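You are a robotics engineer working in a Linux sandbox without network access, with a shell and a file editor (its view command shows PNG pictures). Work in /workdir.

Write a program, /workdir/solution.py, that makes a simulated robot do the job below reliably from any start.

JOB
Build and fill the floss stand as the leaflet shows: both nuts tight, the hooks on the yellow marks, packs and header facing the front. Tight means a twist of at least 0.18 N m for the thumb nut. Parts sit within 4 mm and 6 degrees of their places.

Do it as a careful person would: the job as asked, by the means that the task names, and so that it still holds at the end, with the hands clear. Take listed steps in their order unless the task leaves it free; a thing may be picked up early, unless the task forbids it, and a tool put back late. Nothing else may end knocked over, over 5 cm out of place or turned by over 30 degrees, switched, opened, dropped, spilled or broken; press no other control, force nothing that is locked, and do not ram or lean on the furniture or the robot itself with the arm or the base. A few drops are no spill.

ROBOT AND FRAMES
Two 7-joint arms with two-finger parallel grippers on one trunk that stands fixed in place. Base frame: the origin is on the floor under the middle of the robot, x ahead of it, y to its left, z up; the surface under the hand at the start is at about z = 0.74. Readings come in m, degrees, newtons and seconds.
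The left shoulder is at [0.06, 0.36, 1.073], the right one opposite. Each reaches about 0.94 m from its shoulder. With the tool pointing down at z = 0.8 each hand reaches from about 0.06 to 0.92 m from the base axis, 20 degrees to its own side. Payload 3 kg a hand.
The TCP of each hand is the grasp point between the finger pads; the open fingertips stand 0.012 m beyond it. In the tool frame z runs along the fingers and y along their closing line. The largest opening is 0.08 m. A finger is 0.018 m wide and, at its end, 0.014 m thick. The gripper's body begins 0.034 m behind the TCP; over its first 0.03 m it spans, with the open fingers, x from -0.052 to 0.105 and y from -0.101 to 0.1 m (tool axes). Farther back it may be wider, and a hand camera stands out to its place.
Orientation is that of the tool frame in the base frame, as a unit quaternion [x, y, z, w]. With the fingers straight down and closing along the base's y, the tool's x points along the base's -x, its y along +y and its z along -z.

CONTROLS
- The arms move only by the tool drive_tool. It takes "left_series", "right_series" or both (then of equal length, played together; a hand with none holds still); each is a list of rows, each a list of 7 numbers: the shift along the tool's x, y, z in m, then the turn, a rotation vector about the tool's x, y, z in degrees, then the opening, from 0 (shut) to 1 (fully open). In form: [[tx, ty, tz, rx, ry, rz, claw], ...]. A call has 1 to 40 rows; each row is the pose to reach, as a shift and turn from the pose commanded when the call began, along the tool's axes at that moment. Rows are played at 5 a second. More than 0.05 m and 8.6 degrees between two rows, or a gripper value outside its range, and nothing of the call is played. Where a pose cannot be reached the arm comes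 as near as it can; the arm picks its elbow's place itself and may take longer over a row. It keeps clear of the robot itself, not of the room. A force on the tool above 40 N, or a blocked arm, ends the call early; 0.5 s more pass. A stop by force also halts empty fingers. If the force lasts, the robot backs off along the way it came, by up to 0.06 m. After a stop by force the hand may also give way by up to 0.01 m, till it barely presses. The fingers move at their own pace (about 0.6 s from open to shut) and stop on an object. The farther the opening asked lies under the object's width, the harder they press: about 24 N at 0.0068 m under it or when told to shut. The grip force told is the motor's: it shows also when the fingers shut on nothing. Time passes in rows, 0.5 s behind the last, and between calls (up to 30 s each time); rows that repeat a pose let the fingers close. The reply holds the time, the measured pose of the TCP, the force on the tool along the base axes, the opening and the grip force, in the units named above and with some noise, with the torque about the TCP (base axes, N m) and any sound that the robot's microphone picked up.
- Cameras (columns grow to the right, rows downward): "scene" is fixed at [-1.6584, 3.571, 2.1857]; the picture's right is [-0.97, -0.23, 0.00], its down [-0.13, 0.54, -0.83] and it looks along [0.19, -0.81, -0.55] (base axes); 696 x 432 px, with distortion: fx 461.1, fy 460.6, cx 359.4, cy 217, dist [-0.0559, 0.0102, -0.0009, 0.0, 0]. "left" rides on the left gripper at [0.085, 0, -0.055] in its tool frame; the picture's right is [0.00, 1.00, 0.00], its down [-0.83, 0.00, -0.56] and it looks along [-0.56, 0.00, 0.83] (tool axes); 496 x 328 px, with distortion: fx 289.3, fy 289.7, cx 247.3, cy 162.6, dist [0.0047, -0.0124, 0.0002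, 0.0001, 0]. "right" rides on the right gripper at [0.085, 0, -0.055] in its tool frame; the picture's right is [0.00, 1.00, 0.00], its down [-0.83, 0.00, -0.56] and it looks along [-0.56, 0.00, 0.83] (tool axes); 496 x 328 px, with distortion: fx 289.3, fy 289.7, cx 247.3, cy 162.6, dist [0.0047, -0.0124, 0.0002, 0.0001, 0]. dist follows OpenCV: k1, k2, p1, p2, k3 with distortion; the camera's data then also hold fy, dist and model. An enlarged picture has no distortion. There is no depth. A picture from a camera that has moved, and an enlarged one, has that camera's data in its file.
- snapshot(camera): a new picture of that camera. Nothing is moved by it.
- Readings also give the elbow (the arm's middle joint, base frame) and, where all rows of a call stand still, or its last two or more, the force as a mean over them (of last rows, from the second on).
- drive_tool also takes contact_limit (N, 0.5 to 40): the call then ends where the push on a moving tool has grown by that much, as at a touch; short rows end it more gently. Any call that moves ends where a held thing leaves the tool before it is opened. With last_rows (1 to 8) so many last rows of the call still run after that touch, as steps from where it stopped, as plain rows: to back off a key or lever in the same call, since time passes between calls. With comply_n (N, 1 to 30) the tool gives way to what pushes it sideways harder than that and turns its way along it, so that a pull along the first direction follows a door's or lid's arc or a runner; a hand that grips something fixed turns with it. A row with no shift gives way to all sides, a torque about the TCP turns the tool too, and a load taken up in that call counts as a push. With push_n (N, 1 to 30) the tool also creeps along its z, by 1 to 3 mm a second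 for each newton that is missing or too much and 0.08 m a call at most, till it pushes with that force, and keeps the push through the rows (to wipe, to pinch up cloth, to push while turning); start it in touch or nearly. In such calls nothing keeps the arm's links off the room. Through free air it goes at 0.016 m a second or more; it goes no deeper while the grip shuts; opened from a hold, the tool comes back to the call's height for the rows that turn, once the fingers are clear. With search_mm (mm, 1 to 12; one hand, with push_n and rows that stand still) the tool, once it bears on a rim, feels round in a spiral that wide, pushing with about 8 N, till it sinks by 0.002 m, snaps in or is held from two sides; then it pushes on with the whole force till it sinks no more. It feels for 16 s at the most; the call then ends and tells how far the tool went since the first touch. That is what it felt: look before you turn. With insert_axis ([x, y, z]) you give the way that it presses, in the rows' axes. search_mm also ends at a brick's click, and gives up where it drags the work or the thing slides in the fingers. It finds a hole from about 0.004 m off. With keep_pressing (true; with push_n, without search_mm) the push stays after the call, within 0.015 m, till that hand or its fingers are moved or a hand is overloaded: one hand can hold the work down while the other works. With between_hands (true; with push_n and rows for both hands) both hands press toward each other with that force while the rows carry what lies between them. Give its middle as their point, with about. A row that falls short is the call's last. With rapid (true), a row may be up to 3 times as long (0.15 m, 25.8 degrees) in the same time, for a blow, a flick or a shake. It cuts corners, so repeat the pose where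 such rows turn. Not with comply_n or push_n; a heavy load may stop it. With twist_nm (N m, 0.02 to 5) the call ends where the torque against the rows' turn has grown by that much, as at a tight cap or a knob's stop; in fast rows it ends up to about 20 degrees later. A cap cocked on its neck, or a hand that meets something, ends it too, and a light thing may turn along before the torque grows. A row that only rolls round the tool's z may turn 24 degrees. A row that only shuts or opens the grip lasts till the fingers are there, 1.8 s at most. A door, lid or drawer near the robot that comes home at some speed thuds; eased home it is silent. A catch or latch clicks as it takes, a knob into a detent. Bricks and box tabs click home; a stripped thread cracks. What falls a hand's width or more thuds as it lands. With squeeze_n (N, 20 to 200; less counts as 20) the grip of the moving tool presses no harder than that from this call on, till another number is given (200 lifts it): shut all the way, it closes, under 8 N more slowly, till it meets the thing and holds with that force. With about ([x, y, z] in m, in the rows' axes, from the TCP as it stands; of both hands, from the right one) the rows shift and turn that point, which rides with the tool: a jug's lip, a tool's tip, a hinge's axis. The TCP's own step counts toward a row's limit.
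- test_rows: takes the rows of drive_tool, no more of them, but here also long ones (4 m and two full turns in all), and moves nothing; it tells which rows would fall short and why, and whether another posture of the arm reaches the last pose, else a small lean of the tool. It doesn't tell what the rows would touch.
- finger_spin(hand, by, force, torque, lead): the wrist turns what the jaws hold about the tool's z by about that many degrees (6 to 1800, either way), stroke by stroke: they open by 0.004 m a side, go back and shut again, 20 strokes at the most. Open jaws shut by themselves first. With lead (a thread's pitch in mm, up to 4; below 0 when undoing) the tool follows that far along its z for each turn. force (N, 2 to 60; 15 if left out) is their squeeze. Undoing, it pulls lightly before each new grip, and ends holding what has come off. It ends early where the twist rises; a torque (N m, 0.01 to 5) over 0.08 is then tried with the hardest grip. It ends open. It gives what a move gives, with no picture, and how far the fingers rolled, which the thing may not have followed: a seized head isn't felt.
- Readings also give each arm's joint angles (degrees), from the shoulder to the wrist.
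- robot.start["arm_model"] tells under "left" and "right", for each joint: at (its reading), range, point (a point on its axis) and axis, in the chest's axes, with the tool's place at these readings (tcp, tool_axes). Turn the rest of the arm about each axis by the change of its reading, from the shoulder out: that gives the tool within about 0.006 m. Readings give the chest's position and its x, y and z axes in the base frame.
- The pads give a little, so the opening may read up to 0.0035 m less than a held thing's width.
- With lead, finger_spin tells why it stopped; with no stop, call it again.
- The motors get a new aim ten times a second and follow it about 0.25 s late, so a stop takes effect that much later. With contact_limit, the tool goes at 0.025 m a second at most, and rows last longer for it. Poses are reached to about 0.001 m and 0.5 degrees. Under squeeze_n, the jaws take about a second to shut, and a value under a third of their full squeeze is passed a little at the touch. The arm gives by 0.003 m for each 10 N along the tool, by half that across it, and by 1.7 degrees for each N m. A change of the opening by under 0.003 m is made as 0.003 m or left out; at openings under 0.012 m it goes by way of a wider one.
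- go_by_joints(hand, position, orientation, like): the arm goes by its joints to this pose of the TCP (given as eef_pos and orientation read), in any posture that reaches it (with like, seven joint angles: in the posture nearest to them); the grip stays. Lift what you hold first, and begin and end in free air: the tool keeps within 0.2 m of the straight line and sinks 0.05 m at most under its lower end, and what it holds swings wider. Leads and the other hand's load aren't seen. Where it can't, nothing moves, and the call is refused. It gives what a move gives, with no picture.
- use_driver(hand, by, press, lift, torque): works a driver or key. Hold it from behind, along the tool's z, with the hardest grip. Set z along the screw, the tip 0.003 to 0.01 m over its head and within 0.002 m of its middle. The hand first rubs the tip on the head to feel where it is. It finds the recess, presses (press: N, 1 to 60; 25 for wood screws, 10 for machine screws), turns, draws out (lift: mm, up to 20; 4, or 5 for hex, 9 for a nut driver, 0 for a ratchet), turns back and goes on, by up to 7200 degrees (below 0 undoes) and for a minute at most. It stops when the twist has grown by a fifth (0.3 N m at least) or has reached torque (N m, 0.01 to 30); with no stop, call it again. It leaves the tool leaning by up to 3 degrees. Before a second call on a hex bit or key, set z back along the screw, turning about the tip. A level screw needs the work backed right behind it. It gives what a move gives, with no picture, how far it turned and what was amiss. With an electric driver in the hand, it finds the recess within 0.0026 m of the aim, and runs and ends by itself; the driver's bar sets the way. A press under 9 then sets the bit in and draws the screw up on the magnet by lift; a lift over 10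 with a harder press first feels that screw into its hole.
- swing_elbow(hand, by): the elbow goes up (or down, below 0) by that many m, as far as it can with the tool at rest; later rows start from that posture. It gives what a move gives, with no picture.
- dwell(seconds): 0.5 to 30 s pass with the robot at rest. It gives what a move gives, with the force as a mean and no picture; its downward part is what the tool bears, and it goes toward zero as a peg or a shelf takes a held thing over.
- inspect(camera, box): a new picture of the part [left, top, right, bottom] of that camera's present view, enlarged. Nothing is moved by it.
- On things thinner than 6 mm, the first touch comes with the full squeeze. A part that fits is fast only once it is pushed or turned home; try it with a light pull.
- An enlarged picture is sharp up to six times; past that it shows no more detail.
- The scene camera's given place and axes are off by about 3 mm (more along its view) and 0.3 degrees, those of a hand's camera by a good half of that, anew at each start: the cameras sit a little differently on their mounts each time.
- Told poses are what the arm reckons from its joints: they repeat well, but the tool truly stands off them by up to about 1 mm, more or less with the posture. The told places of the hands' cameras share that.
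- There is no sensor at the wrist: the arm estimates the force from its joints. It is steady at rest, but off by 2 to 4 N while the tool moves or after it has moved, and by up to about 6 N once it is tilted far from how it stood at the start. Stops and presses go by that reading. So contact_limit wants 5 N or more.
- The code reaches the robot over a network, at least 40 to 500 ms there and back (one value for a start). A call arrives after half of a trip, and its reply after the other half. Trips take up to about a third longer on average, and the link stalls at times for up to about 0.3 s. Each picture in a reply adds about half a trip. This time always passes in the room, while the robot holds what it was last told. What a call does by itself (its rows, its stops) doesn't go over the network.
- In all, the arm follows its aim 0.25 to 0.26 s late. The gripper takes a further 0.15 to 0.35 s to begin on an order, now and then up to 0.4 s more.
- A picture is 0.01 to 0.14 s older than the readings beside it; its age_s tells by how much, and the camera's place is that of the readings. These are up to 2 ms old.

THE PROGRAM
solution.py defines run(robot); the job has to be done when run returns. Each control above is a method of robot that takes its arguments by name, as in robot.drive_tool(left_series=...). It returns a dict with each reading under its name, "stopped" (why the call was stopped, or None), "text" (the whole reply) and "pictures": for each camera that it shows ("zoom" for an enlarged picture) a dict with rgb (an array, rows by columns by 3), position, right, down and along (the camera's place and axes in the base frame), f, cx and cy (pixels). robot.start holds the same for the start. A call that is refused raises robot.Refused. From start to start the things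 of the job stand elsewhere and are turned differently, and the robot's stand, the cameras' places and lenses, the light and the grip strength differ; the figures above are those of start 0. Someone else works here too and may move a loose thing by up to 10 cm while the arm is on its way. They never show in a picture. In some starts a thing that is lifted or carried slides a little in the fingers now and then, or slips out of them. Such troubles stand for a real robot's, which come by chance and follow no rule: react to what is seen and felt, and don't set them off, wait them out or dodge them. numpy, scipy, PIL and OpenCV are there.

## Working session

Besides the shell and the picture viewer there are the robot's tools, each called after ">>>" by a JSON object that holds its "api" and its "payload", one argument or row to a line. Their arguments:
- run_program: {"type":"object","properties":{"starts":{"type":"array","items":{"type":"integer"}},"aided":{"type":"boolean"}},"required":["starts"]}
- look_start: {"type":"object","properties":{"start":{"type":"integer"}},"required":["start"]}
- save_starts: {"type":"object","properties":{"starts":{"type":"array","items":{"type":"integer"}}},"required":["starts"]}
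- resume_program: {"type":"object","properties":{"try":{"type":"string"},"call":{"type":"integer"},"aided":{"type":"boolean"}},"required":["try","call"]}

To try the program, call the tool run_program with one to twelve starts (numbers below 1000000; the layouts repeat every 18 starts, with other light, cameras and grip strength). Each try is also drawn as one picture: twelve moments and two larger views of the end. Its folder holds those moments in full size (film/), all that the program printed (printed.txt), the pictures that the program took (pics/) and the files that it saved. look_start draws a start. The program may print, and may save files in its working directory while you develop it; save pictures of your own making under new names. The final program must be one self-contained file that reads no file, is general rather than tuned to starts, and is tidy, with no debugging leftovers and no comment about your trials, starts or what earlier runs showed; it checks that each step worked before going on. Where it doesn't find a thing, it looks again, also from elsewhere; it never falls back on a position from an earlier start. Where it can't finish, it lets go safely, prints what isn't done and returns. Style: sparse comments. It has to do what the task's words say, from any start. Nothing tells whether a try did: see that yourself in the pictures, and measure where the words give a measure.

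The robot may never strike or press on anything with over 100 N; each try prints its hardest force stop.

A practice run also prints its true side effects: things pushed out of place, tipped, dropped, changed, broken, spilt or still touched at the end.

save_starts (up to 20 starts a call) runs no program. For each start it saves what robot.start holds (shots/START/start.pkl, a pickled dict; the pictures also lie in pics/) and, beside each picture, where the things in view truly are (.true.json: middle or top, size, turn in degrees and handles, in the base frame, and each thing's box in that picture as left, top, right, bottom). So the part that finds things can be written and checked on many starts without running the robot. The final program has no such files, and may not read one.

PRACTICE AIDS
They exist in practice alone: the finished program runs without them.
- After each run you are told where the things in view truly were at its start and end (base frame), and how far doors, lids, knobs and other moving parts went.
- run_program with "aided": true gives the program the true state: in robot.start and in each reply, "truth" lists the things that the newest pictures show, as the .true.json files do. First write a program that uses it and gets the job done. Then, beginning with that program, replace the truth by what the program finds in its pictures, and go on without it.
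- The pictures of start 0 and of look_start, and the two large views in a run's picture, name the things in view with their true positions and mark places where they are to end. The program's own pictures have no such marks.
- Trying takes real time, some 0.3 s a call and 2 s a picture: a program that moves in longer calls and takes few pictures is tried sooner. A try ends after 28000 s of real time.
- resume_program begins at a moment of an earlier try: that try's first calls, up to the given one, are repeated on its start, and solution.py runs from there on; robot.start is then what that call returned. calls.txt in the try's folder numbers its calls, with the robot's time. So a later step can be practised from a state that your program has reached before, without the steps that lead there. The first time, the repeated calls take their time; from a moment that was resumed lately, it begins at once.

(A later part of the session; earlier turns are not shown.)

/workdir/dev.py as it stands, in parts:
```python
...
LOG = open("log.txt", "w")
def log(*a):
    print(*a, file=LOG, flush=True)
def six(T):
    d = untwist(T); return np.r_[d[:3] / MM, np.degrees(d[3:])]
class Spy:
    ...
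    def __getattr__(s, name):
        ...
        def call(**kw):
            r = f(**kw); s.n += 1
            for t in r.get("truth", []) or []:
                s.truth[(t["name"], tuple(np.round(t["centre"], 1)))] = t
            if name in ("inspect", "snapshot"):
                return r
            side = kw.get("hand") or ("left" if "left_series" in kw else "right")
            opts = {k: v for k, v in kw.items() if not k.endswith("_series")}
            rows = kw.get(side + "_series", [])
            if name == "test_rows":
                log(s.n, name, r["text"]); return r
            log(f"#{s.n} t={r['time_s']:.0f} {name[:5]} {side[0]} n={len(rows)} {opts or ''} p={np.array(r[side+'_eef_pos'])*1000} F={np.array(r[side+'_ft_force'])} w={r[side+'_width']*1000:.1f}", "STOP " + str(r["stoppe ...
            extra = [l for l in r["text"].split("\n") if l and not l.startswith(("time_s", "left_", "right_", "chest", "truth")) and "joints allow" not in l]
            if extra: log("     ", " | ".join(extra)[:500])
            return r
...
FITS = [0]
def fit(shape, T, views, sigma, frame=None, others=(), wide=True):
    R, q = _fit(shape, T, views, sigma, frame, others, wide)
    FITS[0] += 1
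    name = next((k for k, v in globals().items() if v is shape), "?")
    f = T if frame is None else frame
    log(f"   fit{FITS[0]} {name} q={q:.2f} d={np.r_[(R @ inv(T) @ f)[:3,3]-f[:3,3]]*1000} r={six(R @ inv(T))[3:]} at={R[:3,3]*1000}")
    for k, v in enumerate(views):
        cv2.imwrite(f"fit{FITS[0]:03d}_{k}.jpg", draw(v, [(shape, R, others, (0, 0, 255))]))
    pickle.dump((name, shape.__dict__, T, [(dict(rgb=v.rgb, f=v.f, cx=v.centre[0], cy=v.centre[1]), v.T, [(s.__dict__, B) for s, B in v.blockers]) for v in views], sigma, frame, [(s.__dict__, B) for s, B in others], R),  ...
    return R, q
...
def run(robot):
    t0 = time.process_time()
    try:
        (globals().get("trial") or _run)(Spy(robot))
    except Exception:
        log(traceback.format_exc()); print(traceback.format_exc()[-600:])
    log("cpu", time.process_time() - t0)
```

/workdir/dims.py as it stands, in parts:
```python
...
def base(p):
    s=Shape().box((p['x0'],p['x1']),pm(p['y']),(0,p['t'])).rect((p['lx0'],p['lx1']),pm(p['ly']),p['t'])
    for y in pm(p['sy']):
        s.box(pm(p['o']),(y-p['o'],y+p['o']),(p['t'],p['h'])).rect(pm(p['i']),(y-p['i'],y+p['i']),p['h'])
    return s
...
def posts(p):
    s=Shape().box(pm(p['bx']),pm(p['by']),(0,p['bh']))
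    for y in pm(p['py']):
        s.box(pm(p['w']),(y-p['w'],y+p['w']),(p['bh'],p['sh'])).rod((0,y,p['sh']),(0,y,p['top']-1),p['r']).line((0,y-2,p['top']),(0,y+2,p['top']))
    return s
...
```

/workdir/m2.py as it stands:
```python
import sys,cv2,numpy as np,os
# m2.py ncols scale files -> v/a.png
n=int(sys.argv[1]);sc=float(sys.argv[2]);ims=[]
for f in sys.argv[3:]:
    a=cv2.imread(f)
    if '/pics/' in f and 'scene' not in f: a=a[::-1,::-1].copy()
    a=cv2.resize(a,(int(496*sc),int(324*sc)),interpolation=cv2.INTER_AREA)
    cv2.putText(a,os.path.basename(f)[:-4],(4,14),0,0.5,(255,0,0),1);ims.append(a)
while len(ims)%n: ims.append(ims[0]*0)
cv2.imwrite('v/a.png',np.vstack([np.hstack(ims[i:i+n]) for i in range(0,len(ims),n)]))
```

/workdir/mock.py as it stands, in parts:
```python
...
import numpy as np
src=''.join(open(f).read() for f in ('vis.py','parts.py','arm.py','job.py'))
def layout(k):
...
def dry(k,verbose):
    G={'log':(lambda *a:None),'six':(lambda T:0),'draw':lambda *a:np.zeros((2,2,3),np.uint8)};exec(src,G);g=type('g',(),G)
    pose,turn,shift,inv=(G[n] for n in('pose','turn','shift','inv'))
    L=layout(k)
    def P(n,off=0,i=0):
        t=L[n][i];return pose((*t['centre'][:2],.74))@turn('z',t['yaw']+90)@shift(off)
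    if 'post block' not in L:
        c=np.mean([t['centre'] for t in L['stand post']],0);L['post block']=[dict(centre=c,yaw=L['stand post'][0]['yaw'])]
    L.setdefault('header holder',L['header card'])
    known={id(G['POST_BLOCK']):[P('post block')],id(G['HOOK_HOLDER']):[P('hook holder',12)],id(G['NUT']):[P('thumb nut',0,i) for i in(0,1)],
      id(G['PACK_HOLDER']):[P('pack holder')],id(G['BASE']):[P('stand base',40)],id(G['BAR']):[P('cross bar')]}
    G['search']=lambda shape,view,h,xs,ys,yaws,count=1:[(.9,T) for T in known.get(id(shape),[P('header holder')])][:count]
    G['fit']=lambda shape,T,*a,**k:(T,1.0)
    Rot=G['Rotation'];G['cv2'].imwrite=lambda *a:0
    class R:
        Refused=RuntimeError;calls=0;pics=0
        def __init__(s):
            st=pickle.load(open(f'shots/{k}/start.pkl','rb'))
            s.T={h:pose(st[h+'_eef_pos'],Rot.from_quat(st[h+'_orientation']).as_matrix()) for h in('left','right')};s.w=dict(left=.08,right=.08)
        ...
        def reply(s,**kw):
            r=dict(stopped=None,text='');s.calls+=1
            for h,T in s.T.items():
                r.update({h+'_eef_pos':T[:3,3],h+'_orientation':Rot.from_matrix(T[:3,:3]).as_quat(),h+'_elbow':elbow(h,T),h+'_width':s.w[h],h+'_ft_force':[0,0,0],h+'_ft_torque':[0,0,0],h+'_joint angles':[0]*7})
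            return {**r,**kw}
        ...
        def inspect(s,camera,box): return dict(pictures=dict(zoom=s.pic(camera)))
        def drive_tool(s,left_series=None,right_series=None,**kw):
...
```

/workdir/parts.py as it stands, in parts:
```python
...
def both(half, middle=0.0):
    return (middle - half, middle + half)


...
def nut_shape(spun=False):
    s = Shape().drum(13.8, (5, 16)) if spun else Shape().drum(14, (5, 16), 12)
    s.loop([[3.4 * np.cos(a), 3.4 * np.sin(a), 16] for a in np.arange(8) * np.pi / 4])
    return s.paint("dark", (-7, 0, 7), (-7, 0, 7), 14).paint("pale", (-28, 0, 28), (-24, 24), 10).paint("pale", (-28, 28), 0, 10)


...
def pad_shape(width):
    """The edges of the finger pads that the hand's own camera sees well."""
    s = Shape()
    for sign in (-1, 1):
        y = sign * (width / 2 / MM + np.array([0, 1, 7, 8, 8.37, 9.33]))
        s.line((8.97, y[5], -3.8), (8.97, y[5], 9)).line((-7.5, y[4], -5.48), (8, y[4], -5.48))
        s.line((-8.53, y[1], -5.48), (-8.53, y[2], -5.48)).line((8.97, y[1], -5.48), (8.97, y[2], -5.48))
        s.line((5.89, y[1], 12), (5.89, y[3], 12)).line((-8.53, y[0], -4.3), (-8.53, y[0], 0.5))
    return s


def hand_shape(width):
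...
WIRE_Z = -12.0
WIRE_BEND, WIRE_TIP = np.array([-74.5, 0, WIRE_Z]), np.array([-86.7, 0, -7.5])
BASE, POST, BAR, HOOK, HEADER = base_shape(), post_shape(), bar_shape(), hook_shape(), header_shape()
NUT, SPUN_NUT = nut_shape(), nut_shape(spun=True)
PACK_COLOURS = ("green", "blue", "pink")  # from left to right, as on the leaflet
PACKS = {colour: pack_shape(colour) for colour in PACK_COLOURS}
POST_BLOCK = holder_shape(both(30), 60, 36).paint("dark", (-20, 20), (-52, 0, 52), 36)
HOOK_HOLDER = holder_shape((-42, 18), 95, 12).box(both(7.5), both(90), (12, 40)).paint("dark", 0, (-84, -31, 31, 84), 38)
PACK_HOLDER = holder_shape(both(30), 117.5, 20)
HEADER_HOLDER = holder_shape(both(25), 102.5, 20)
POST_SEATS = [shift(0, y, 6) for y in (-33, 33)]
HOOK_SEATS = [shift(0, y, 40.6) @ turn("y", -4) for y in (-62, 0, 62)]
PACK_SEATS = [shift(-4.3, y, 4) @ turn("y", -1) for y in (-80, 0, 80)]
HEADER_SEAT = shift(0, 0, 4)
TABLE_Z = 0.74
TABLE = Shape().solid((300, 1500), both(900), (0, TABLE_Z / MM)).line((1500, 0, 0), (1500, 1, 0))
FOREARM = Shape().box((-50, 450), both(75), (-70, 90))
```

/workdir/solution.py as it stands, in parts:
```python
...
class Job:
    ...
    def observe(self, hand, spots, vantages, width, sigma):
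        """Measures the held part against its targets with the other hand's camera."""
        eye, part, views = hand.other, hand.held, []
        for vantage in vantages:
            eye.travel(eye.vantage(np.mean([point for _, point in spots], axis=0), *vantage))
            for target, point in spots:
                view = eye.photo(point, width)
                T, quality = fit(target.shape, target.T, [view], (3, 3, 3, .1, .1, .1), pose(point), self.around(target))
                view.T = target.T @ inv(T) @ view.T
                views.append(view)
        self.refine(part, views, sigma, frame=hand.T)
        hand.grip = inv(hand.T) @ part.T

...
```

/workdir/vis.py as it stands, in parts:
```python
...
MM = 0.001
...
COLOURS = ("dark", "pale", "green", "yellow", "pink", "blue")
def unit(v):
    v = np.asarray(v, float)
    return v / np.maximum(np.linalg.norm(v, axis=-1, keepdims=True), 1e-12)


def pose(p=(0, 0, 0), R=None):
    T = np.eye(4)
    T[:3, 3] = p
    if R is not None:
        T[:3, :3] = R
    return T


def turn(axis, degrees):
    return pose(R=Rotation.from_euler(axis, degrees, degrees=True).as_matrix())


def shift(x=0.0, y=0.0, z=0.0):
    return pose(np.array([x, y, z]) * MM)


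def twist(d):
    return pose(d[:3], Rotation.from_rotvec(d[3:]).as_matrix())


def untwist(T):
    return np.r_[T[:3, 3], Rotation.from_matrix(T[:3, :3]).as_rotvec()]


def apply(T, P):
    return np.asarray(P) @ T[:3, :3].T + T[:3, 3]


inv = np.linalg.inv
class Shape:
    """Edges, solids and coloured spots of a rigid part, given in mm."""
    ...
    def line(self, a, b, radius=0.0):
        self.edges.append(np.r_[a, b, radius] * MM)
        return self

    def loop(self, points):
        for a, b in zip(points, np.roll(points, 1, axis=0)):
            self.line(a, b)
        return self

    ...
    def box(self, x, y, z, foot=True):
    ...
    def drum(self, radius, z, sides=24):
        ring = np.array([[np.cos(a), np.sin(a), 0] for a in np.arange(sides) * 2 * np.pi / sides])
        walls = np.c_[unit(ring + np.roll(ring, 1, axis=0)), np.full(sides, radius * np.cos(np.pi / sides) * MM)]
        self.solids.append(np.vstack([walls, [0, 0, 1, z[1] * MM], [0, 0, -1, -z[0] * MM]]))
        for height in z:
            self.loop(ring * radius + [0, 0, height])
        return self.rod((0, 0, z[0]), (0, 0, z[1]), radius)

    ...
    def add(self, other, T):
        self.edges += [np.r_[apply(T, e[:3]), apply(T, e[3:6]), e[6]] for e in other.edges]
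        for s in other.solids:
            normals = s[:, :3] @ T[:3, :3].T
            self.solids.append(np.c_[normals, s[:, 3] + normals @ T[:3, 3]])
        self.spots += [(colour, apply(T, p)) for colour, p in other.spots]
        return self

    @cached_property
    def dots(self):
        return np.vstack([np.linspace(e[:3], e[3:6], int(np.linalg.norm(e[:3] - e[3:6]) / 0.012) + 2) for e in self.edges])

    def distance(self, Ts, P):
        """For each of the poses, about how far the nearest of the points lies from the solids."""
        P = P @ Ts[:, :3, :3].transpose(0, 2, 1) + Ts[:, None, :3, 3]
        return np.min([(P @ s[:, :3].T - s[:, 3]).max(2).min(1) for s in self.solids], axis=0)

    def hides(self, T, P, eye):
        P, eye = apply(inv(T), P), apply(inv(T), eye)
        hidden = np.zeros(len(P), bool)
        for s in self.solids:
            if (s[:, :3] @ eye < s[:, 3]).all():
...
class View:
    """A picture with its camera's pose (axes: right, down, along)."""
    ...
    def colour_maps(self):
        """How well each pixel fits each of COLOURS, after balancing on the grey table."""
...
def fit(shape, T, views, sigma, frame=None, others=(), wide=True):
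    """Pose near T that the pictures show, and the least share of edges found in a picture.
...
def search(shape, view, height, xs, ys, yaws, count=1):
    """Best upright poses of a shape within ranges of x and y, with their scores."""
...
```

View /workdir/v/a.png

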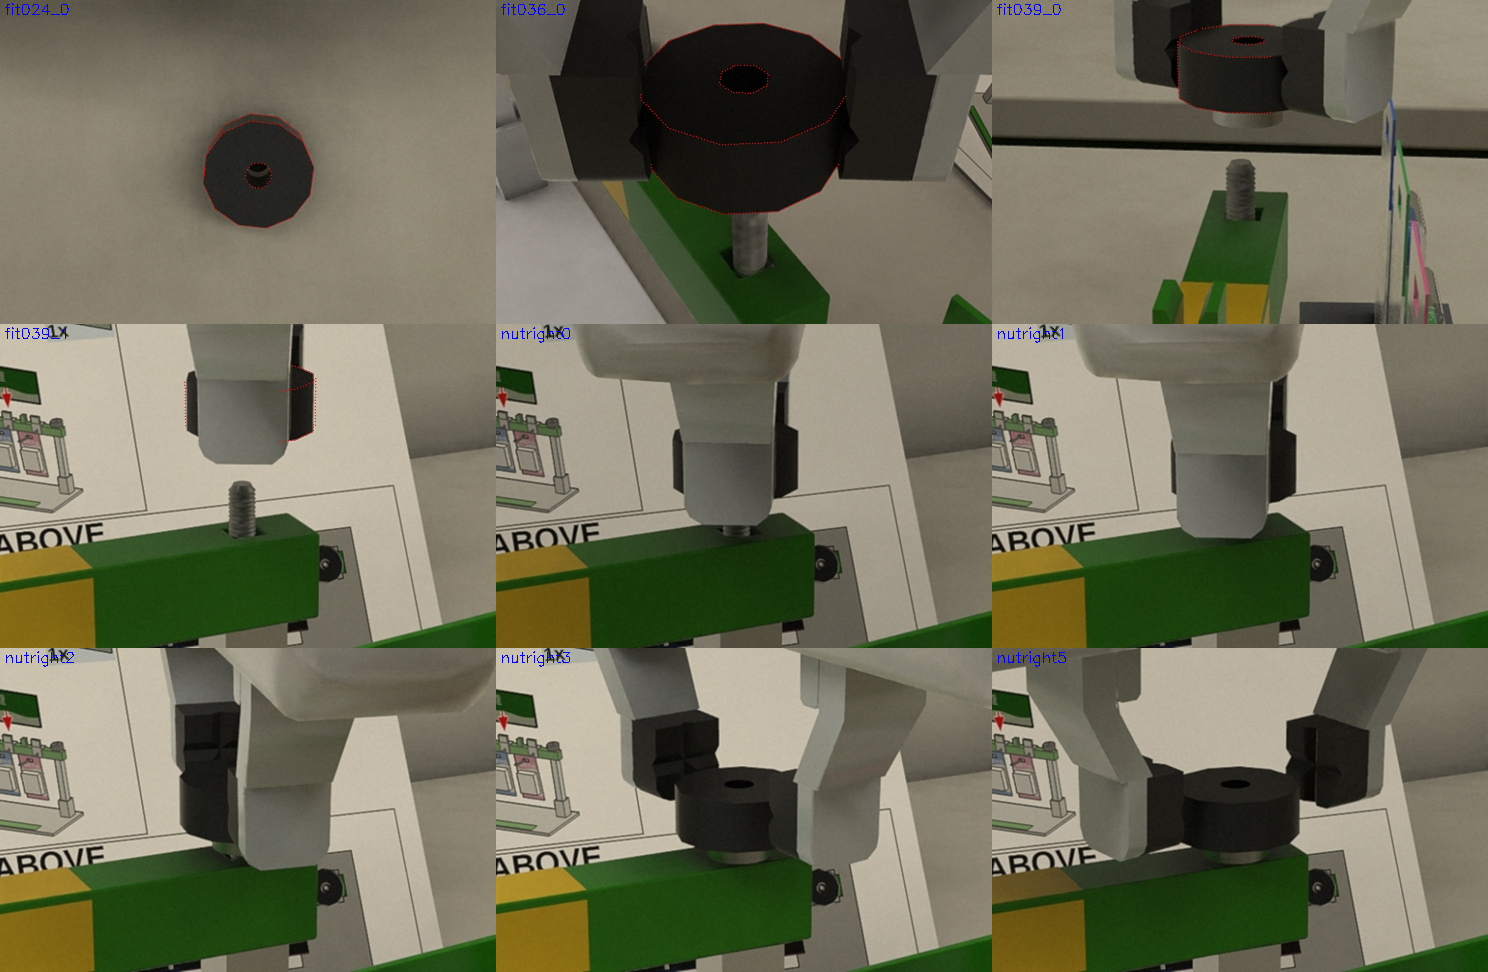

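```bash
cd /workdir
python3 - <<'E'
s=open('parts.py').read()
s=s.replace('FOREARM = Shape().box((-50, 450), both(75), (-70, 90))\n','FOREARM = Shape().box((-35, 260), both(110), (-58, 70)).box((-58, -35), both(100), both(35)).box((260, 440), both(70), (-60, 110))\n')
s=s.replace('''    s.loop([[3.4''','''    s.drum(7.5, (0, 5)).loop([[3.4''')
open('parts.py','w').write(s)
E
cat > arm.py <<'E'


DOWN = pose(R=np.diag([-1.0, 1.0, -1.0]))
MOUNT = shift(85, 0, -55) @ turn("y", -np.degrees(np.arctan2(85, 125))) @ turn("z", 90)
FULL_OPENING = 80
UPPER_ARM, LOWER_ARM, REACH = 0.3266, 0.3928, 0.7175


class Trouble(Exception):
    pass


class Thing:
    def __init__(self, name, shape, T):
        self.name, self.shape, self.T = name, shape, T
        self.contents = []

    def at(self, x=0.0, y=0.0, z=0.0):
        return (self.T @ shift(x, y, z))[:3, 3]

    def move(self, T):
        for thing in self.contents:
            thing.move(T @ inv(self.T) @ thing.T)
        self.T = T


def aim(yaw=0.0, pitch=0.0, roll=0.0):
    """The tool's turn: fingers down, tipped toward the heading yaw by pitch."""
    return turn("ZYX", [yaw, -pitch, roll]) @ DOWN


def heading(T):
    return np.degrees(np.arctan2(T[1, 0], T[0, 0]))


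def raised(T, mm):
    return shift(z=mm) @ T


def apart(A, B):
    """The distance (mm) and the angle (degrees) between two poses."""
    d = untwist(inv(A) @ B)
    return np.array([np.linalg.norm(d[:3]) / MM, np.degrees(np.linalg.norm(d[3:]))])


def camera_pose(picture):
    axes = np.array([picture[k] for k in ("right", "down", "along")]).T
    return pose(picture["position"], Rotation.from_matrix(axes).as_matrix())


def clearance(shape, Ts, obstacles, most=0.05):
    """For each of its poses, about how far the shape is from the obstacles, up to most."""
    Ts = np.asarray(Ts)
    gaps = np.full(len(Ts), most)
    middle, radius = shape.ball
    for other, T in obstacles:
        between = inv(T) @ Ts
        near = other.distance(between, middle[None]) < radius + most
        if near.any():
            found = np.minimum(other.distance(between[near], shape.dots), shape.distance(inv(between[near]), other.dots))
            gaps[near] = np.minimum(gaps[near], found)
    return gaps


class Hand:
    def __init__(self, robot, side, things):
        self.robot, self.side, self.things = robot, side, things
        self.sign = 1 if side == "left" else -1
        self.shoulder = np.array([0.06, 0.36 * self.sign, 1.073])
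        self.other = self.held = self.grip = None
        self.read(robot.start)
        self.opening = self.width
        self.mount = MOUNT
        self.offset = pose((self.T @ MOUNT)[:3, 3] - robot.start["pictures"][side]["position"])

    def read(self, reply):
        self.T = pose(reply[self.side + "_eef_pos"], Rotation.from_quat(reply[self.side + "_orientation"]).as_matrix())
        self.aimed = self.T
        self.width = reply[self.side + "_width"] / MM
        self.force = np.array(reply[self.side + "_ft_force"])
        if self.held:
            self.held.T = self.T @ self.grip
        return reply["stopped"]

    def angles(self, T):
        yaw, pitch, roll = Rotation.from_matrix((T @ DOWN)[:3, :3]).as_euler("ZYX", degrees=True)
        middle = -55 * self.sign
        return np.array([(yaw - middle + 180) % 360 + middle - 180, -pitch, roll])

    def bearing(self, point):
        return np.degrees(np.arctan2(point[1] - self.shoulder[1], point[0] - self.shoulder[0]))

    def wrist(self, T):
        """The way from the shoulder to the wrist."""
        d = T[:3, 3] - 0.207 * T[:3, 2] - self.shoulder
        return d - 0.088 * unit(d - d @ T[:3, 2] * T[:3, 2])

    def stretch(self, T):
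        return np.linalg.norm(self.wrist(T))

    def reaches(self, T):
        roll = (self.angles(T)[0] - self.bearing(self.shoulder + self.wrist(T))) * self.sign
        return self.stretch(T) < REACH - 0.003 and -192 < roll < 102

    def forearm(self, T):
        """The forearm's pose with the elbow up: x from the wrist to the elbow, y along the wrist's hinge."""
        d = self.wrist(T)
        length = min(np.linalg.norm(d), REACH)
        along = (UPPER_ARM ** 2 - LOWER_ARM ** 2 + length ** 2) / 2 / length
        elbow = along * unit(d) + np.sqrt(UPPER_ARM ** 2 - along ** 2) * unit(np.cross(d, np.cross([0, 0, 1], d)))
        x = unit(elbow - d)
        y = unit(np.cross(x, T[:3, 2]))
        y *= np.copysign(1, np.cross(x, y)[2])
        return pose(self.shoulder + d, np.c_[x, y, np.cross(x, y)])

    def body(self):
        return hand_shape(self.width), self.T

    def room(self, poses, width, *skipped):
        """For each pose, how far the arm and its load are from everything else."""
        shape = hand_shape(width)
        if self.held:
            shape.add(self.held.shape, self.grip)
        around = [(t.shape, t.T) for t in self.things if t not in (self.held, *skipped)]
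        around += [self.other.body(), (FOREARM, self.other.forearm(self.other.T))]
        return np.minimum(clearance(shape, poses, around), clearance(FOREARM, list(map(self.forearm, poses)), around))

    def choose(self, poses, gap, *skipped):
        """The first pose in reach that leaves so much room (mm), else the roomiest."""
        poses = [T for T in poses if self.reaches(T)]
        poses = [T for T in poses if apply(T, hand_shape(self.width).dots)[:, 2].min() > TABLE_Z + 1.2 * MM]
        gaps = self.room(poses, self.width, *skipped) if poses else [-1]
        if max(gaps) < 0:
            raise Trouble(f"the {self.side} hand cannot get there")
        return poses[np.argmax(np.minimum(gaps, gap * MM))]

    def glide(self, goals, step):
        poses = [self.aimed]
        for goal in goals:
            a, b = (np.r_[T[:3, 3], self.angles(T)] for T in (poses[-1], goal))
            count = int(np.ceil(max(np.linalg.norm((b - a)[:3]) / step, np.linalg.norm((b - a)[3:]) / 7) - 1e-6))
            poses += [pose(v[:3]) @ aim(*v[3:]) for v in np.linspace(a, b, count + 1)[1:]]
        return poses[1:] or [self.aimed]

    def play(self, poses, **options):
        """Drives through the poses and tells whether a touch ended the move."""
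        for first in range(0, len(poses), 24):
            some = poses[first:first + 24]
            moves = [untwist(inv(self.aimed) @ T) for T in some]
            rows = [np.r_[d[:3], np.degrees(d[3:]), min(self.opening / FULL_OPENING, 1)].tolist() for d in moves]
            stopped = self.read(self.robot.drive_tool(**{self.side + "_series": rows}, **options))
            if stopped and "as much as was asked" in stopped:
                return True
            if stopped or (apart(self.T, some[-1]) > (12, 3)).any():
                raise Trouble(f"the {self.side} hand was held up: {stopped or 'it fell short'}")
            # The joints stick a little, so only part of the miss is taken as an error of the aim.
            self.aimed = some[-1] @ twist(0.4 * untwist(inv(some[-1]) @ self.T))
        return False

    def go(self, *goals, step=0.02, **options):
        return self.play(self.glide(goals, step), **options)

    def feel(self, *goals, force=8, step=0.004):
        return self.go(*goals, step=step, contact_limit=force)

    def settle(self, goal):
        for _ in range(3):
            if (apart(self.T, goal) > (0.45, 0.35)).any():
                self.go(goal, step=0.004)

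    def open(self, width):
        if abs(width - self.opening) > 1:
            self.opening = width
            self.play([self.aimed])

    def route(self, goal, step):
        """A way to the goal that stays in reach and keeps clear of everything."""
        ends = np.array([self.T, goal])
        end_gaps = self.room(ends, self.width)
        ways = []
        for rise, pull in product((0, 0.03, 0.06, 0.1, 0.15, 0.2, 0.26, 0.33), (0, 0.06, 0.15)):
            level = ends[:, 2, 3].min() + rise
            vias = [pose(np.r_[pull * unit(self.shoulder - T[:3, 3])[:2], max(level - T[2, 3], 0)]) @ T for T in ends]
            ways += [[*vias, goal], [vias[0], goal], [vias[1], goal]]
        for way in sorted(ways, key=lambda way: sum(apart(A, B)[0] + apart(A, B)[1] for A, B in zip([self.T, *way], way))):
            poses = np.array(self.glide(way, 0.015))
            if max(map(self.stretch, poses)) <= max(REACH, self.stretch(self.T) + 0.001):
                gone = np.linalg.norm(poses[:, None, :3, 3] - ends[:, :3, 3], axis=2)
                wanted = np.minimum((end_gaps - 0.002 + 0.2 * gone).min(1), 0.025)
                if all((self.room(poses[k::4], self.width) >= wanted[k::4]).all() for k in range(min(4, len(poses)))):
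                    return self.glide(way, step)
        raise Trouble(f"the {self.side} hand has no free way")

    def travel(self, goal):
        if (apart(self.T, goal) > (2, 1)).any():
            self.play(self.route(goal, 0.025 if self.held else 0.04))

    def vantage(self, point, yaw, pitch, distance):
        """The tool's pose that has the point in the middle of its camera's picture."""
        return pose(point) @ aim(yaw, pitch) @ pose(R=MOUNT[:3, :3]) @ pose((0, 0, -distance)) @ inv(MOUNT)

    def face(self, point, yaw, pitch, distance):
        """Brings the camera to look at the point, from about there."""
        self.travel(self.choose([self.vantage(point, yaw + a, pitch + b, distance + c)
                                 for c, b, a in product((0, 0.05, 0.1), (0, -10, 10), (0, -12, 12, -25, 25))], 20))

    def zoom(self, box):
        picture = self.robot.inspect(camera=self.side, box=[int(round(b)) for b in box])["pictures"]["zoom"]
        tool = self.offset @ camera_pose(picture) @ inv(MOUNT)
        return View(picture, tool @ self.mount, [self.body(), self.other.body()])

    def photo(self, point=None, width=None):
        """A picture of a field so many mm wide around the point, or of the whole view."""
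        size = np.array([496, 324])
        if point is None:
            return self.zoom([0, 0, *size])
        q = apply(inv(self.T @ self.mount), point)
        half = size / 2 * np.clip(width * MM / q[2] * 289 / size[0], 1 / 6, 1)
        middle = np.clip(q[:2] / q[2] * 289 + size / 2, half, size - half)
        return self.zoom([*(middle - half), *(middle + half)])

    def calibrate(self):
        """Finds how the camera sits on its mount from the open fingers in its picture."""
        views = [self.zoom(box) for box in ((70, 225, 190, 328), (310, 225, 430, 328))]
        for view in views:
            view.T, view.blockers = MOUNT, []
        T, quality = fit(pad_shape(self.width), np.eye(4), views, (1.3, 1.3, 3, 0.15, 0.15, 0.15), frame=MOUNT)
        if quality > 0.5:
            self.mount = inv(T) @ MOUNT
E
python3 - <<'E'
s=open('parts.py').read()
s=s.replace('width / 2 / MM +','width / 2 +')
s=s[:s.index('TABLE = Shape()')]+s[s.index('FOREARM ='):]
open('parts.py','w').write(s)
s=open('vis.py').read()
s=s.replace('''    def distance(self, Ts, P):''','''    @cached_property
    def ball(self):
        middle = (self.dots.min(0) + self.dots.max(0)) / 2
        return middle, np.linalg.norm(self.dots - middle, axis=1).max()

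    def distance(self, Ts, P):''')
open('vis.py','w').write(s)
s=open('dev.py').read()
a=s.index('            log(f"#{s.n}');b=s.index('            return r\n        return call')
s=s[:a]+'''            o = " ".join(f"{k[:4]}={v}" for k, v in opts.items() if k != "hand")
            stop = (r["stopped"] or "").replace("the force on the tool changed by as much as was asked; the commanded pose now lies on the row's line, as far along as the tool got", "touch").replace("stopped in ", "")
            log(f"#{s.n} {name[:2]} {side[0]}{len(rows)} {o} {' '.join(f'{v*1000:.1f}' for v in r[side+'_eef_pos'])} F={' '.join(f'{v:.0f}' for v in r[side+'_ft_force'])} w={r[side+'_width']*1000:.1f}", "STOP " + stop if stop else "")
            extra = [l for l in r["text"].split("\\n") if l and not l.startswith(("time_s", "left_", "right_", "chest", "truth", "hardest", "stop")) and "joints allow" not in l]
            if extra: log("   NOTE", " | ".join(extra)[:300])
'''+s[b:]
s=s.replace('''    log(f"   fit{FITS[0]} {name} q={q:.2f} d={np.r_[(R @ inv(T) @ f)[:3,3]-f[:3,3]]*1000} r={six(R @ inv(T))[3:]} at={R[:3,3]*1000}")''','''    c = lambda v: " ".join(f"{x:.1f}" for x in v)
    log(f"   fit{FITS[0]} {name} q={q:.2f} d={c(((R @ inv(T) @ f)[:3,3]-f[:3,3])*1000)} r={c(six(R @ inv(T))[3:])} at={c(R[:3,3]*1000)}")''')
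s=s.replace('''if v is shape), "?")''','''if v is shape), None) or next((k for k, v in PACKS.items() if v is shape), "?")''')
s=s.replace('''log(traceback.format_exc()); print(traceback.format_exc()[-600:])''','''e = sys.exc_info(); m = f"CRASH {e[1]!r} " + " > ".join(f"{f.name}:{f.line[:60]}" for f in traceback.extract_tb(e[2])[1:][-5:]); log(m); print(m[:200])''')
open('dev.py','w').write(s)
E
cat > job.py <<'E'


YAWS = np.arange(-48, 49, 4)
FLAT = (4, 4, 0, 0, 0, 3)
NUT_TORQUE = 0.25
HANGING = shift(z=104) @ turn("y", -6.8) @ shift(z=-104)


class Job:
    def __init__(self, robot):
        self.robot, self.things = robot, []
        self.left, self.right = Hand(robot, "left", self.things), Hand(robot, "right", self.things)
        self.left.other, self.right.other = self.right, self.left

    def add(self, name, shape, T):
        self.things.append(Thing(name, shape, T))
        return self.things[-1]

    def around(self, *things):
        return [(t.shape, t.T) for t in self.things if t not in things]

    def find(self, name, shape, view, xs, ys, yaws, count=1):
        found = [fit(shape, T, [view], FLAT)[0] for score, T in search(shape, view, TABLE_Z, xs, ys, yaws, count)]
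        return [self.add(name, shape, T) for T in found]

    def fill(self, holder, name, shape, seats):
        holder.contents = [self.add(name, shape, holder.T @ seat) for seat in seats]
        return list(holder.contents)

    def survey(self):
        left, right = self.left, self.right
        for hand in (left, right):
            hand.open(80)
            hand.travel(pose((0.555, 0.28 * hand.sign, 1.135)) @ aim())
            hand.calibrate()
        view = left.photo()
        self.block, = self.find("post block", POST_BLOCK, view, (.7, 1.02), (0, .42), YAWS)
        self.rail, = self.find("hook holder", HOOK_HOLDER, view, (.52, .85), (.15, .47), YAWS)
        self.nuts = self.find("nut", NUT, view, (.55, 1.05), (.1, .56), [0], 2)
        view = right.photo()
        self.rack, = self.find("pack holder", PACK_HOLDER, view, (.52, .86), (-.47, -.17), YAWS)
        self.slot, = self.find("header holder", Shape().add(HEADER_HOLDER, np.eye(4)).add(HEADER, HEADER_SEAT), view, (.66, 1.02), (-.47, -.07), YAWS)
        self.slot.shape = HEADER_HOLDER
        self.posts = self.fill(self.block, "post", POST, POST_SEATS)
        self.hooks = self.fill(self.rail, "hook", HOOK, HOOK_SEATS)
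        self.packs = self.fill(self.rack, "pack", PACKS["green"], PACK_SEATS)
        self.header, = self.fill(self.slot, "header", HEADER, [HEADER_SEAT])
        self.park(left)
        right.travel(pose((0.52, -0.03, 1.12)) @ aim(0, -5))
        view = right.photo()
        self.base, = self.find("base", BASE, view, (.66, .87), (-.1, .1), YAWS / 2)
        self.bar, = self.find("bar", BAR, view, (.5, .72), (-.22, .2), YAWS / 2)

    def park(self, hand):
        hand.travel(pose((0.52, 0.4 * hand.sign, 1.08)) @ aim())

    def refine(self, thing, views, sigma, least=0.5, **options):
        T, quality = fit(thing.shape, thing.T, views, sigma, others=self.around(thing), **options)
        if quality < least:
            raise Trouble(f"the {thing.name} is not where it was expected")
        thing.move(T)

    def locate(self, hand, thing, height, width, yaw=0, pitch=10):
        self.park(hand.other)
        hand.face(thing.at(z=height), heading(thing.T) + yaw, pitch, 0.28)
        view = hand.photo(thing.at(z=height), width)
        self.refine(thing, [view], FLAT)
        return view

    def take(self, hand, part, grasp, point, field, sigma, thickness, lift, lean=np.eye(4)):
        """Closes in on the part under the hand's own camera, grips it and draws it out along its z."""
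        hand.travel(part.T @ lean @ grasp @ shift(z=-50))
        self.refine(part, [hand.photo(part.at(*point), field)], sigma, 0.4)
        goal = part.T @ lean @ grasp
        hand.go(goal @ shift(z=-32))
        if hand.feel(goal, step=0.005, force=10):
            raise Trouble(f"the fingers met something at the {part.name}")
        hand.settle(goal)
        hand.open(0)
        if not -2.5 < hand.width - thickness < 1.5:
            raise Trouble(f"the {part.name} was not gripped")
        for thing in self.things:
            thing.contents = [t for t in thing.contents if t is not part]
        hand.held, hand.grip = part, inv(hand.T) @ part.T @ lean
        hand.go(pose((part.T @ lean)[:3, 2] * lift * MM) @ hand.aimed, step=0.008)

    def observe(self, hand, spots, vantages, field):
        """Measures the held part against its targets with the other hand's camera."""
        eye, part, views = hand.other, hand.held, []
        for vantage in vantages:
            eye.face(np.mean([point for _, point in spots], axis=0), *vantage)
            for target, point in spots:
                view = eye.photo(point, field)
                T, quality = fit(target.shape, target.T, [view], (3, 3, 3, .1, .1, .1), pose(point), self.around(target))
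                if quality < 0.5:
                    raise Trouble(f"the {target.name} is not where it was expected")
                view.T = target.T @ inv(T) @ view.T
                views.append(view)
        self.refine(part, views, (3, 2, 3, 1, 2.5, 1), 0.35, frame=hand.T)
        hand.grip = inv(hand.T) @ part.T

    def present(self, hand, hover, spots, vantages, field):
        """Carries the held part to hover and lines it up there."""
        hand.travel(hover @ inv(hand.grip))
        for _ in range(3):
            self.observe(hand, spots, vantages, field)
            miss = apart(hand.held.T, hover)
            hand.settle(hover @ inv(hand.grip))
            if (miss < (6, 2)).all():
                return
            vantages = vantages[::-1]
        raise Trouble(f"the {hand.held.name} does not hold still")

    def lower(self, hand, goal, force=10, slack=2.0):
        hand.feel(raised(goal, -2.5) @ inv(hand.grip), force=force)
        log("seated", six(inv(goal) @ hand.held.T))
        if hand.held.T[2, 3] > goal[2, 3] + slack * MM:
            raise Trouble(f"the {hand.held.name} did not go home")

    def release(self, hand, opening, goal, back=50):
        part, hand.held = hand.held, None
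        hand.aimed = hand.T
        hand.open(opening)
        hand.go(hand.aimed @ shift(z=-back), step=0.012)
        part.T = goal

    def confirm(self, eye, part, goal, point, field, sigma):
        T, quality = fit(part.shape, goal, [eye.photo(apply(goal, np.array(point) * MM), field)], sigma, others=self.around(part))
        log("confirm", six(inv(goal) @ T))

    def set_post(self, post, y):
        hand = self.left
        hand.open(45)
        view = self.locate(hand, self.block, 70, 330, pitch=15)
        self.refine(post, [view], (1, 1, .5, .7, .7, 2))
        self.take(hand, post, shift(z=127) @ aim(0, 40), (0, 0, 120), 200, (1.5, 2, .5, .5, .5, 1), 15, 45)
        goal = self.base.T @ shift(0, y, 8) @ turn("z", -90)
        self.present(hand, raised(goal, 52), [(self.base, self.base.at(0, y, 58))], [(85, 20, .36), (15, 20, .38)], 140)
        self.lower(hand, goal)
        self.release(hand, 40, goal)
        self.confirm(hand.other, post, goal, (0, 0, 90), 300, (2, 2, 3, 1, 1, 1))

    def set_bar(self):
        hand, bar = self.right, self.bar
        hand.open(45)
        self.locate(hand, bar, 10, 330, 90, -10)
        self.take(hand, bar, shift(z=18) @ aim(90, 8), (0, 20, 10), 200, (2, 2, 0, 0, 0, 1), 16, 45)
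        goal = self.base.T @ shift(z=148)
        self.present(hand, raised(goal, 41), [(post, post.at(z=172)) for post in self.posts], [(-60, 38, .38), (-15, 38, .38)], 140)
        self.lower(hand, goal)
        self.release(hand, 40, goal)
        self.confirm(hand.other, bar, goal, (0, 0, 10), 330, (2, 2, 3, 1, 1, 1))

    def take_nut(self, hand, nut, tilts):
        hand.open(50)
        self.park(hand.other)
        ahead = hand.bearing(nut.at())
        grasps = [pose(nut.at(z=17.5)) @ turn("z", ahead + swing) @ turn("y", -tilt) @ aim(yaw * hand.sign) @ shift(z=-tilt / 10)
                  for tilt in tilts for swing in ((0, -15, 15) if tilt else range(0, -180, -20)) for yaw in (0, -180)]
        T = hand.choose(grasps, 15, nut)
        hand.travel(T @ shift(z=-90))
        grasp = pose(-nut.at()) @ T
        self.refine(nut, [hand.photo(nut.at(z=8), 130)], (5, 5, 0, 0, 0, 10))
        self.take(hand, nut, inv(nut.T) @ pose(nut.at()) @ grasp, (0, 0, 8), 80, (1.5, 1.5, 0, 0, 0, 1), 27.3, 30)

    def ferry(self, nut, taker):
        hand = self.left
        self.take_nut(hand, nut, (0, 12, 24, 30, 34, 38, 42))
        spots = np.array([pose((x, y, TABLE_Z)) for x in np.arange(0.58, 0.86, 0.02) for y in np.arange(-0.44, 0.45, 0.02)])
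        spots = spots[clearance(NUT, spots, self.around(nut)) > 45 * MM]
        spots = sorted((T for T in spots if taker.stretch(raised(T, 100) @ aim()) < REACH - 0.02), key=lambda T: apart(T, nut.T)[0])
        yaw = heading(nut.T) - hand.bearing(nut.at())
        T = hand.choose([T @ turn("z", yaw + hand.bearing(T[:3, 3])) @ inv(hand.grip) for T in spots[:60]], 20)
        hand.travel(raised(T, 15))
        hand.feel(raised(T, -1.5), force=6)
        self.release(hand, 50, T @ hand.grip)

    def set_nut(self, hand, nut, post):
        if hand.stretch(pose(nut.at(z=100)) @ aim()) > REACH - 0.006:
            self.ferry(nut, hand)
        self.take_nut(hand, nut, (0,))
        goal = pose(post.at(z=160)) @ turn("z", heading(nut.T) - hand.angles(hand.T)[0] - 30 * hand.sign)
        self.present(hand, raised(goal, 21), [(post, post.at(z=172))], [(85 * hand.sign, 38, .34), (25 * hand.sign, 38, .38)], 100)
        log("grip", six(hand.grip))
        hand.feel(raised(goal, 2) @ inv(hand.grip), force=5, step=0.002)
        log("on stud", six(inv(goal) @ nut.T))
        hand.held = None
        for _ in range(6):
            stopped = hand.read(self.robot.finger_spin(hand=hand.side, by=1800, force=15, torque=NUT_TORQUE, lead=1.0))
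            if stopped:
                break
        hand.opening = hand.width
        hand.go(raised(hand.T, 40))
        nut.T, nut.shape = goal, SPUN_NUT
        self.confirm(hand.other, nut, goal, (0, 0, 8), 100, (2, 2, 3, 0, 0, 0))

    def set_hook(self, hook, y):
        hand = self.left
        hand.open(26)
        view = self.locate(hand, self.rail, 30, 280)
        self.refine(hook, [view], (1, 3, .5, .5, 1, 1.5))
        grasp = inv(hook.T) @ hand.choose([hook.T @ shift(-9, 0, 19) @ aim(-90, pitch) for pitch in (18, 22, 15)], 8, hook, self.rail)
        self.take(hand, hook, grasp, (-30, 0, 0), 160, (2, 2, .3, .3, .7, 1), 3, 35)
        goal = self.bar.T @ shift(0, y, 20)
        self.present(hand, raised(goal, 32), [(self.bar, self.bar.at(-20, y, 35))], [(75, 30, .36), (15, 30, .38)], 170)
        self.lower(hand, goal, force=6)
        self.release(hand, 20, goal @ turn("y", -3), 40)
        self.confirm(hand.other, hook, hook.T, (-30, 0, 0), 170, (2, 2, 2, 1, 2, 1))

    def set_pack(self, colour, hook):
        hand = self.right
        hand.open(26)
        view = self.locate(hand, self.rack, 55, 330, pitch=25)
        spots = np.array([p for _, p in PACKS[colour].spots])
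        pack = max(self.rack.contents, key=lambda p: view.lookup(view.colour_maps(), COLOURS.index(colour), apply(p.T, spots)).mean())
        pack.shape = PACKS[colour]
        self.refine(pack, [view], (1, 2, .5, .5, 1.5, 1.5))
        self.take(hand, pack, shift(0, -19, 113) @ aim(90, 15), (0, 0, 100), 160, (2, 1.5, .3, .3, 1, 1), 1, 30)

        def hung(x, z):
            return hook.T @ shift(x, 0, z) @ pose(R=hook.T[:3, :3].T @ self.bar.T[:3, :3]) @ shift(z=-100) @ HANGING
        self.present(hand, hung(-100, WIRE_TIP[2]), [(hook, hook.at(-70, 0, -10))], [(-75, 30, .34), (-25, 38, .36)], 170)
        goal = hung(-44, WIRE_Z - 2)
        path = [hung(*WIRE_TIP[::2]), hung(*WIRE_BEND[::2]), hung(-44, WIRE_Z), goal]
        if hand.feel(*(T @ inv(hand.grip) for T in path), force=5):
            raise Trouble("the pack caught on the wire")
        self.release(hand, 14, goal, 25)
        self.confirm(hand.other, pack, goal, (0, 0, 60), 220, (3, 3, 2, 2, 3, 3))

    def set_header(self):
        hand, header = self.right, self.header
        hand.open(40)
        view = self.locate(hand, self.slot, 40, 300, pitch=20)
        self.refine(header, [view], (1, 2, .5, .3, 1.5, 1))
        ways = [(turn("y", -lean), shift(0, y, 76) @ aim(90, pitch))
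                for lean in (0, 3, 5, 7, 9, 11, 13) for y in (0, -25, -50) for pitch in (15, 8, 25)]
        T = hand.choose([header.T @ lean @ grasp for lean, grasp in ways], 12, header)
        lean, grasp = min(ways, key=lambda way: apart(header.T @ way[0] @ way[1], T).sum())
        log("lean", six(lean), six(grasp))
        self.take(hand, header, grasp, (0, 0, 70), 200, (2, 1.5, .3, .3, 1, 1), 2.5, 30, lean)
        goal = self.bar.T @ shift(z=23.5)
        self.present(hand, raised(goal, 26), [(self.bar, self.bar.at(0, 0, 45))], [(-70, 30, .36), (-20, 35, .38)], 220)
        self.lower(hand, goal, force=25)
        self.release(hand, 26, goal, 35)
        self.confirm(hand.other, header, goal, (0, 0, 40), 280, (2, 3, 2, 1, 2, 1))


def run(robot):
    job = Job(robot)
    job.survey()
    for post, y in zip(job.posts, (-125, 125)):
        job.set_post(post, y)
    job.set_bar()
    job.nuts.sort(key=lambda nut: -nut.at()[0])
    job.set_nut(job.left, job.nuts[0], job.posts[1])
    job.set_nut(job.right, job.nuts[1], job.posts[0])
    for hook, y in zip(job.hooks, (-75, 0, 75)):
        job.set_hook(hook, y)
    for colour, hook in zip(PACK_COLOURS, job.hooks[::-1]):
        job.set_pack(colour, hook)
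    job.set_header()
    job.park(job.left)
    job.park(job.right)
E
cat > mock_patch.py <<'E'
def mock_patch(G,r,WIDTH):
    take=G['Job'].take
    def t(self,hand,part,grasp,point,field,sigma,thickness,*a,**k):
        WIDTH[0]=thickness/1000;return take(self,hand,part,grasp,point,field,sigma,thickness,*a,**k)
    G['Job'].take=t
    n=[0]
    def lookup(self,maps,layers,P):
        n[0]+=1;return np.array([[0,1,0, 1,0, 1][(n[0]-1)%6]])
    G['View'].lookup=lookup
E
python3 mock.py 1 | tail -4;  python3 mock.py 0 5
```

```text
l 1 [765. 125. 873.] [-90.  40.   0.] st 0.627 
l 5 [765. 157. 911.] [-90.  40.   0.] st 0.621 
r 1 [563.  71. 998.] [15. 20. -0.] st 0.523 
1 Trouble('the left hand has no free way') ['locate:self.park(hand.other)', 'park:hand.travel(pose((0.52, 0.4 * hand.sign, 1.08)) @ aim())', 'travel:self.play(self.route(goal, 0.025 if self.held else 0.04))']
0 Trouble('the left hand has no free way') ['locate:self.park(hand.other)', 'park:hand.travel(pose((0.52, 0.4 * hand.sign, 1.08)) @ aim())', 'travel:self.play(self.route(goal, 0.025 if self.held else 0.04))']
5 Trouble('the left hand has no free way') ['locate:self.park(hand.other)', 'park:hand.travel(pose((0.52, 0.4 * hand.sign, 1.08)) @ aim())', 'travel:self.play(self.route(goal, 0.025 if self.held else 0.04))']
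```

```bash
cd /workdir && python3 - <<'E'
s=open('job.py').read()
s=s.replace('''        log("confirm", six(inv(goal) @ T))
''','''        log("confirm", six(inv(goal) @ T))
        self.park(eye)
''')
open('job.py','w').write(s)
E
(python3 mock.py 1 > v/m1.txt; tail -1 v/m1.txt) & python3 mock.py 0 5; wait
```

```text
1 Trouble('the left hand cannot get there') ['set_nut:self.ferry(nut, hand)', 'ferry:self.take_nut(hand, nut, (0, 12, 24, 30, 34, 38, 42))', 'take_nut:T = hand.choose(grasps, 15, nut)']
0 Trouble('the right hand has no free way') ['set_pack:self.present(hand, hung(-100, WIRE_TIP[2]), [(hook, hook.at(-70, 0, -1', 'present:hand.travel(hover @ inv(hand.grip))', 'travel:self.play(self.route(goal, 0.025 if self.held else 0.04))']
5 Trouble('the right hand has no free way') ['set_nut:self.take_nut(hand, nut, (0,))', 'take_nut:hand.travel(T @ shift(z=-90))', 'travel:self.play(self.route(goal, 0.025 if self.held else 0.04))']
```

```bash
cd /workdir && cat >> mock_patch.py <<'E'
    H=G['Hand'];route,choose=H.route,H.choose
    def who(h,T):
        sh=G['hand_shape'](h.width)
        if h.held: sh.add(h.held.shape,h.grip)
        ar=[(t.name,t.shape,t.T) for t in h.things if t is not h.held]+[('otherhand',*h.other.body()),('otherarm',G['FOREARM'],h.other.forearm(h.other.T))]
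        o=[(round(G['clearance'](s,[P],[(a,b)])[0]*1000),w,n) for n,a,b in ar for w,s,P in(('hand',sh,T),('arm',G['FOREARM'],h.forearm(T)))]
        return (T[:3,3]*1000).round(),h.angles(T).round(),round(h.stretch(T),4),sorted(o)[:3]
    def r2(h,goal,step):
        try: return route(h,goal,step)
        except G['Trouble']: print('  from',*who(h,h.T));print('  to',*who(h,goal));print('  other',(h.other.T[:3,3]*1000).round());raise
    def c2(h,poses,*a):
        try: return choose(h,poses,*a)
        except G['Trouble']:
            for T in sorted(poses,key=h.stretch)[:8]: print('  ',*who(h,T),h.reaches(T),G['apply'](T,G['hand_shape'](h.width).dots)[:,2].min().round(4))
            raise
    H.route,H.choose=r2,c2
E
(python3 mock.py 1 1| head -9) & python3 mock.py 0 5; wait
```

```text
   [935. 316. 761.] [-3. 42.  0.] 0.7067 [(-14, 'hand', 'post block'), (8, 'arm', 'hook'), (10, 'arm', 'hook')] True 0.724
   [935. 316. 761.] [-183.  -42.    0.] 0.7067 [(-13, 'hand', 'post block'), (8, 'arm', 'hook'), (10, 'arm', 'hook')] True 0.7457
   [935. 317. 761.] [-18.  42.   0.] 0.7082 [(-14, 'arm', 'hook'), (-4, 'hand', 'post block'), (-3, 'arm', 'hook holder')] True 0.724
   [935. 317. 761.] [-198.  -42.    0.] 0.7082 [(-14, 'arm', 'hook'), (-13, 'hand', 'post block'), (-3, 'arm', 'hook holder')] False 0.7457
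   [935. 315. 761.] [12. 42.  0.] 0.7082 [(-18, 'arm', 'hook'), (-18, 'hand', 'post block'), (-6, 'arm', 'hook holder')] True 0.724
   [935. 315. 761.] [-168.  -42.    0.] 0.7082 [(-18, 'arm', 'hook'), (-6, 'arm', 'hook holder'), (-6, 'hand', 'post block')] True 0.7457
   [936. 316. 760.] [-3. 38. -0.] 0.7098 [(-11, 'hand', 'post block'), (11, 'hand', 'nut'), (23, 'arm', 'hook')] True 0.7318
   [936. 316. 760.] [-183.  -38.    0.] 0.7098 [(-8, 'hand', 'post block'), (11, 'hand', 'nut'), (23, 'arm', 'hook')] True 0.7455
1 Trouble('the left hand cannot get there') ['ferry:self.take_nut(hand, nut, (0, 12, 24, 30, 34, 38, 42))', 'take_nut:T = hand.choose(grasps, 15, nut)', 'c2:if R is not None:']
  from [ 641. -338.  887.] [59. 15. -1.] 0.4641 [(14, 'hand', 'pack holder'), (24, 'hand', 'pack'), (24, 'hand', 'pack')]
  to [664.  56. 908.] [92. 15. -7.] 0.5992 [(6, 'hand', 'hook'), (15, 'hand', 'hook'), (20, 'hand', 'bar')]
  other [ 520.  400. 1080.]
0 Trouble('the right hand has no free way') ['present:hand.travel(hover @ inv(hand.grip))', 'travel:self.play(self.route(goal, 0.025 if self.held else 0.04))', 'r2:def pose(p=(0, 0, 0), R=None):']
  from [ 520. -400. 1080.] [ 0. -0. -0.] 0.4307 [(50, 'arm', 'bar'), (50, 'arm', 'base'), (50, 'arm', 'header')]
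  to [580. 220. 847.] [48. -0.  0.] 0.6912 [(13, 'hand', 'otherhand'), (26, 'arm', 'otherhand'), (50, 'arm', 'bar')]
  other [ 520.  400. 1080.]
5 Trouble('the right hand has no free way') ['take_nut:hand.travel(T @ shift(z=-90))', 'travel:self.play(self.route(goal, 0.025 if self.held else 0.04))', 'r2:def pose(p=(0, 0, 0), R=None):']
```

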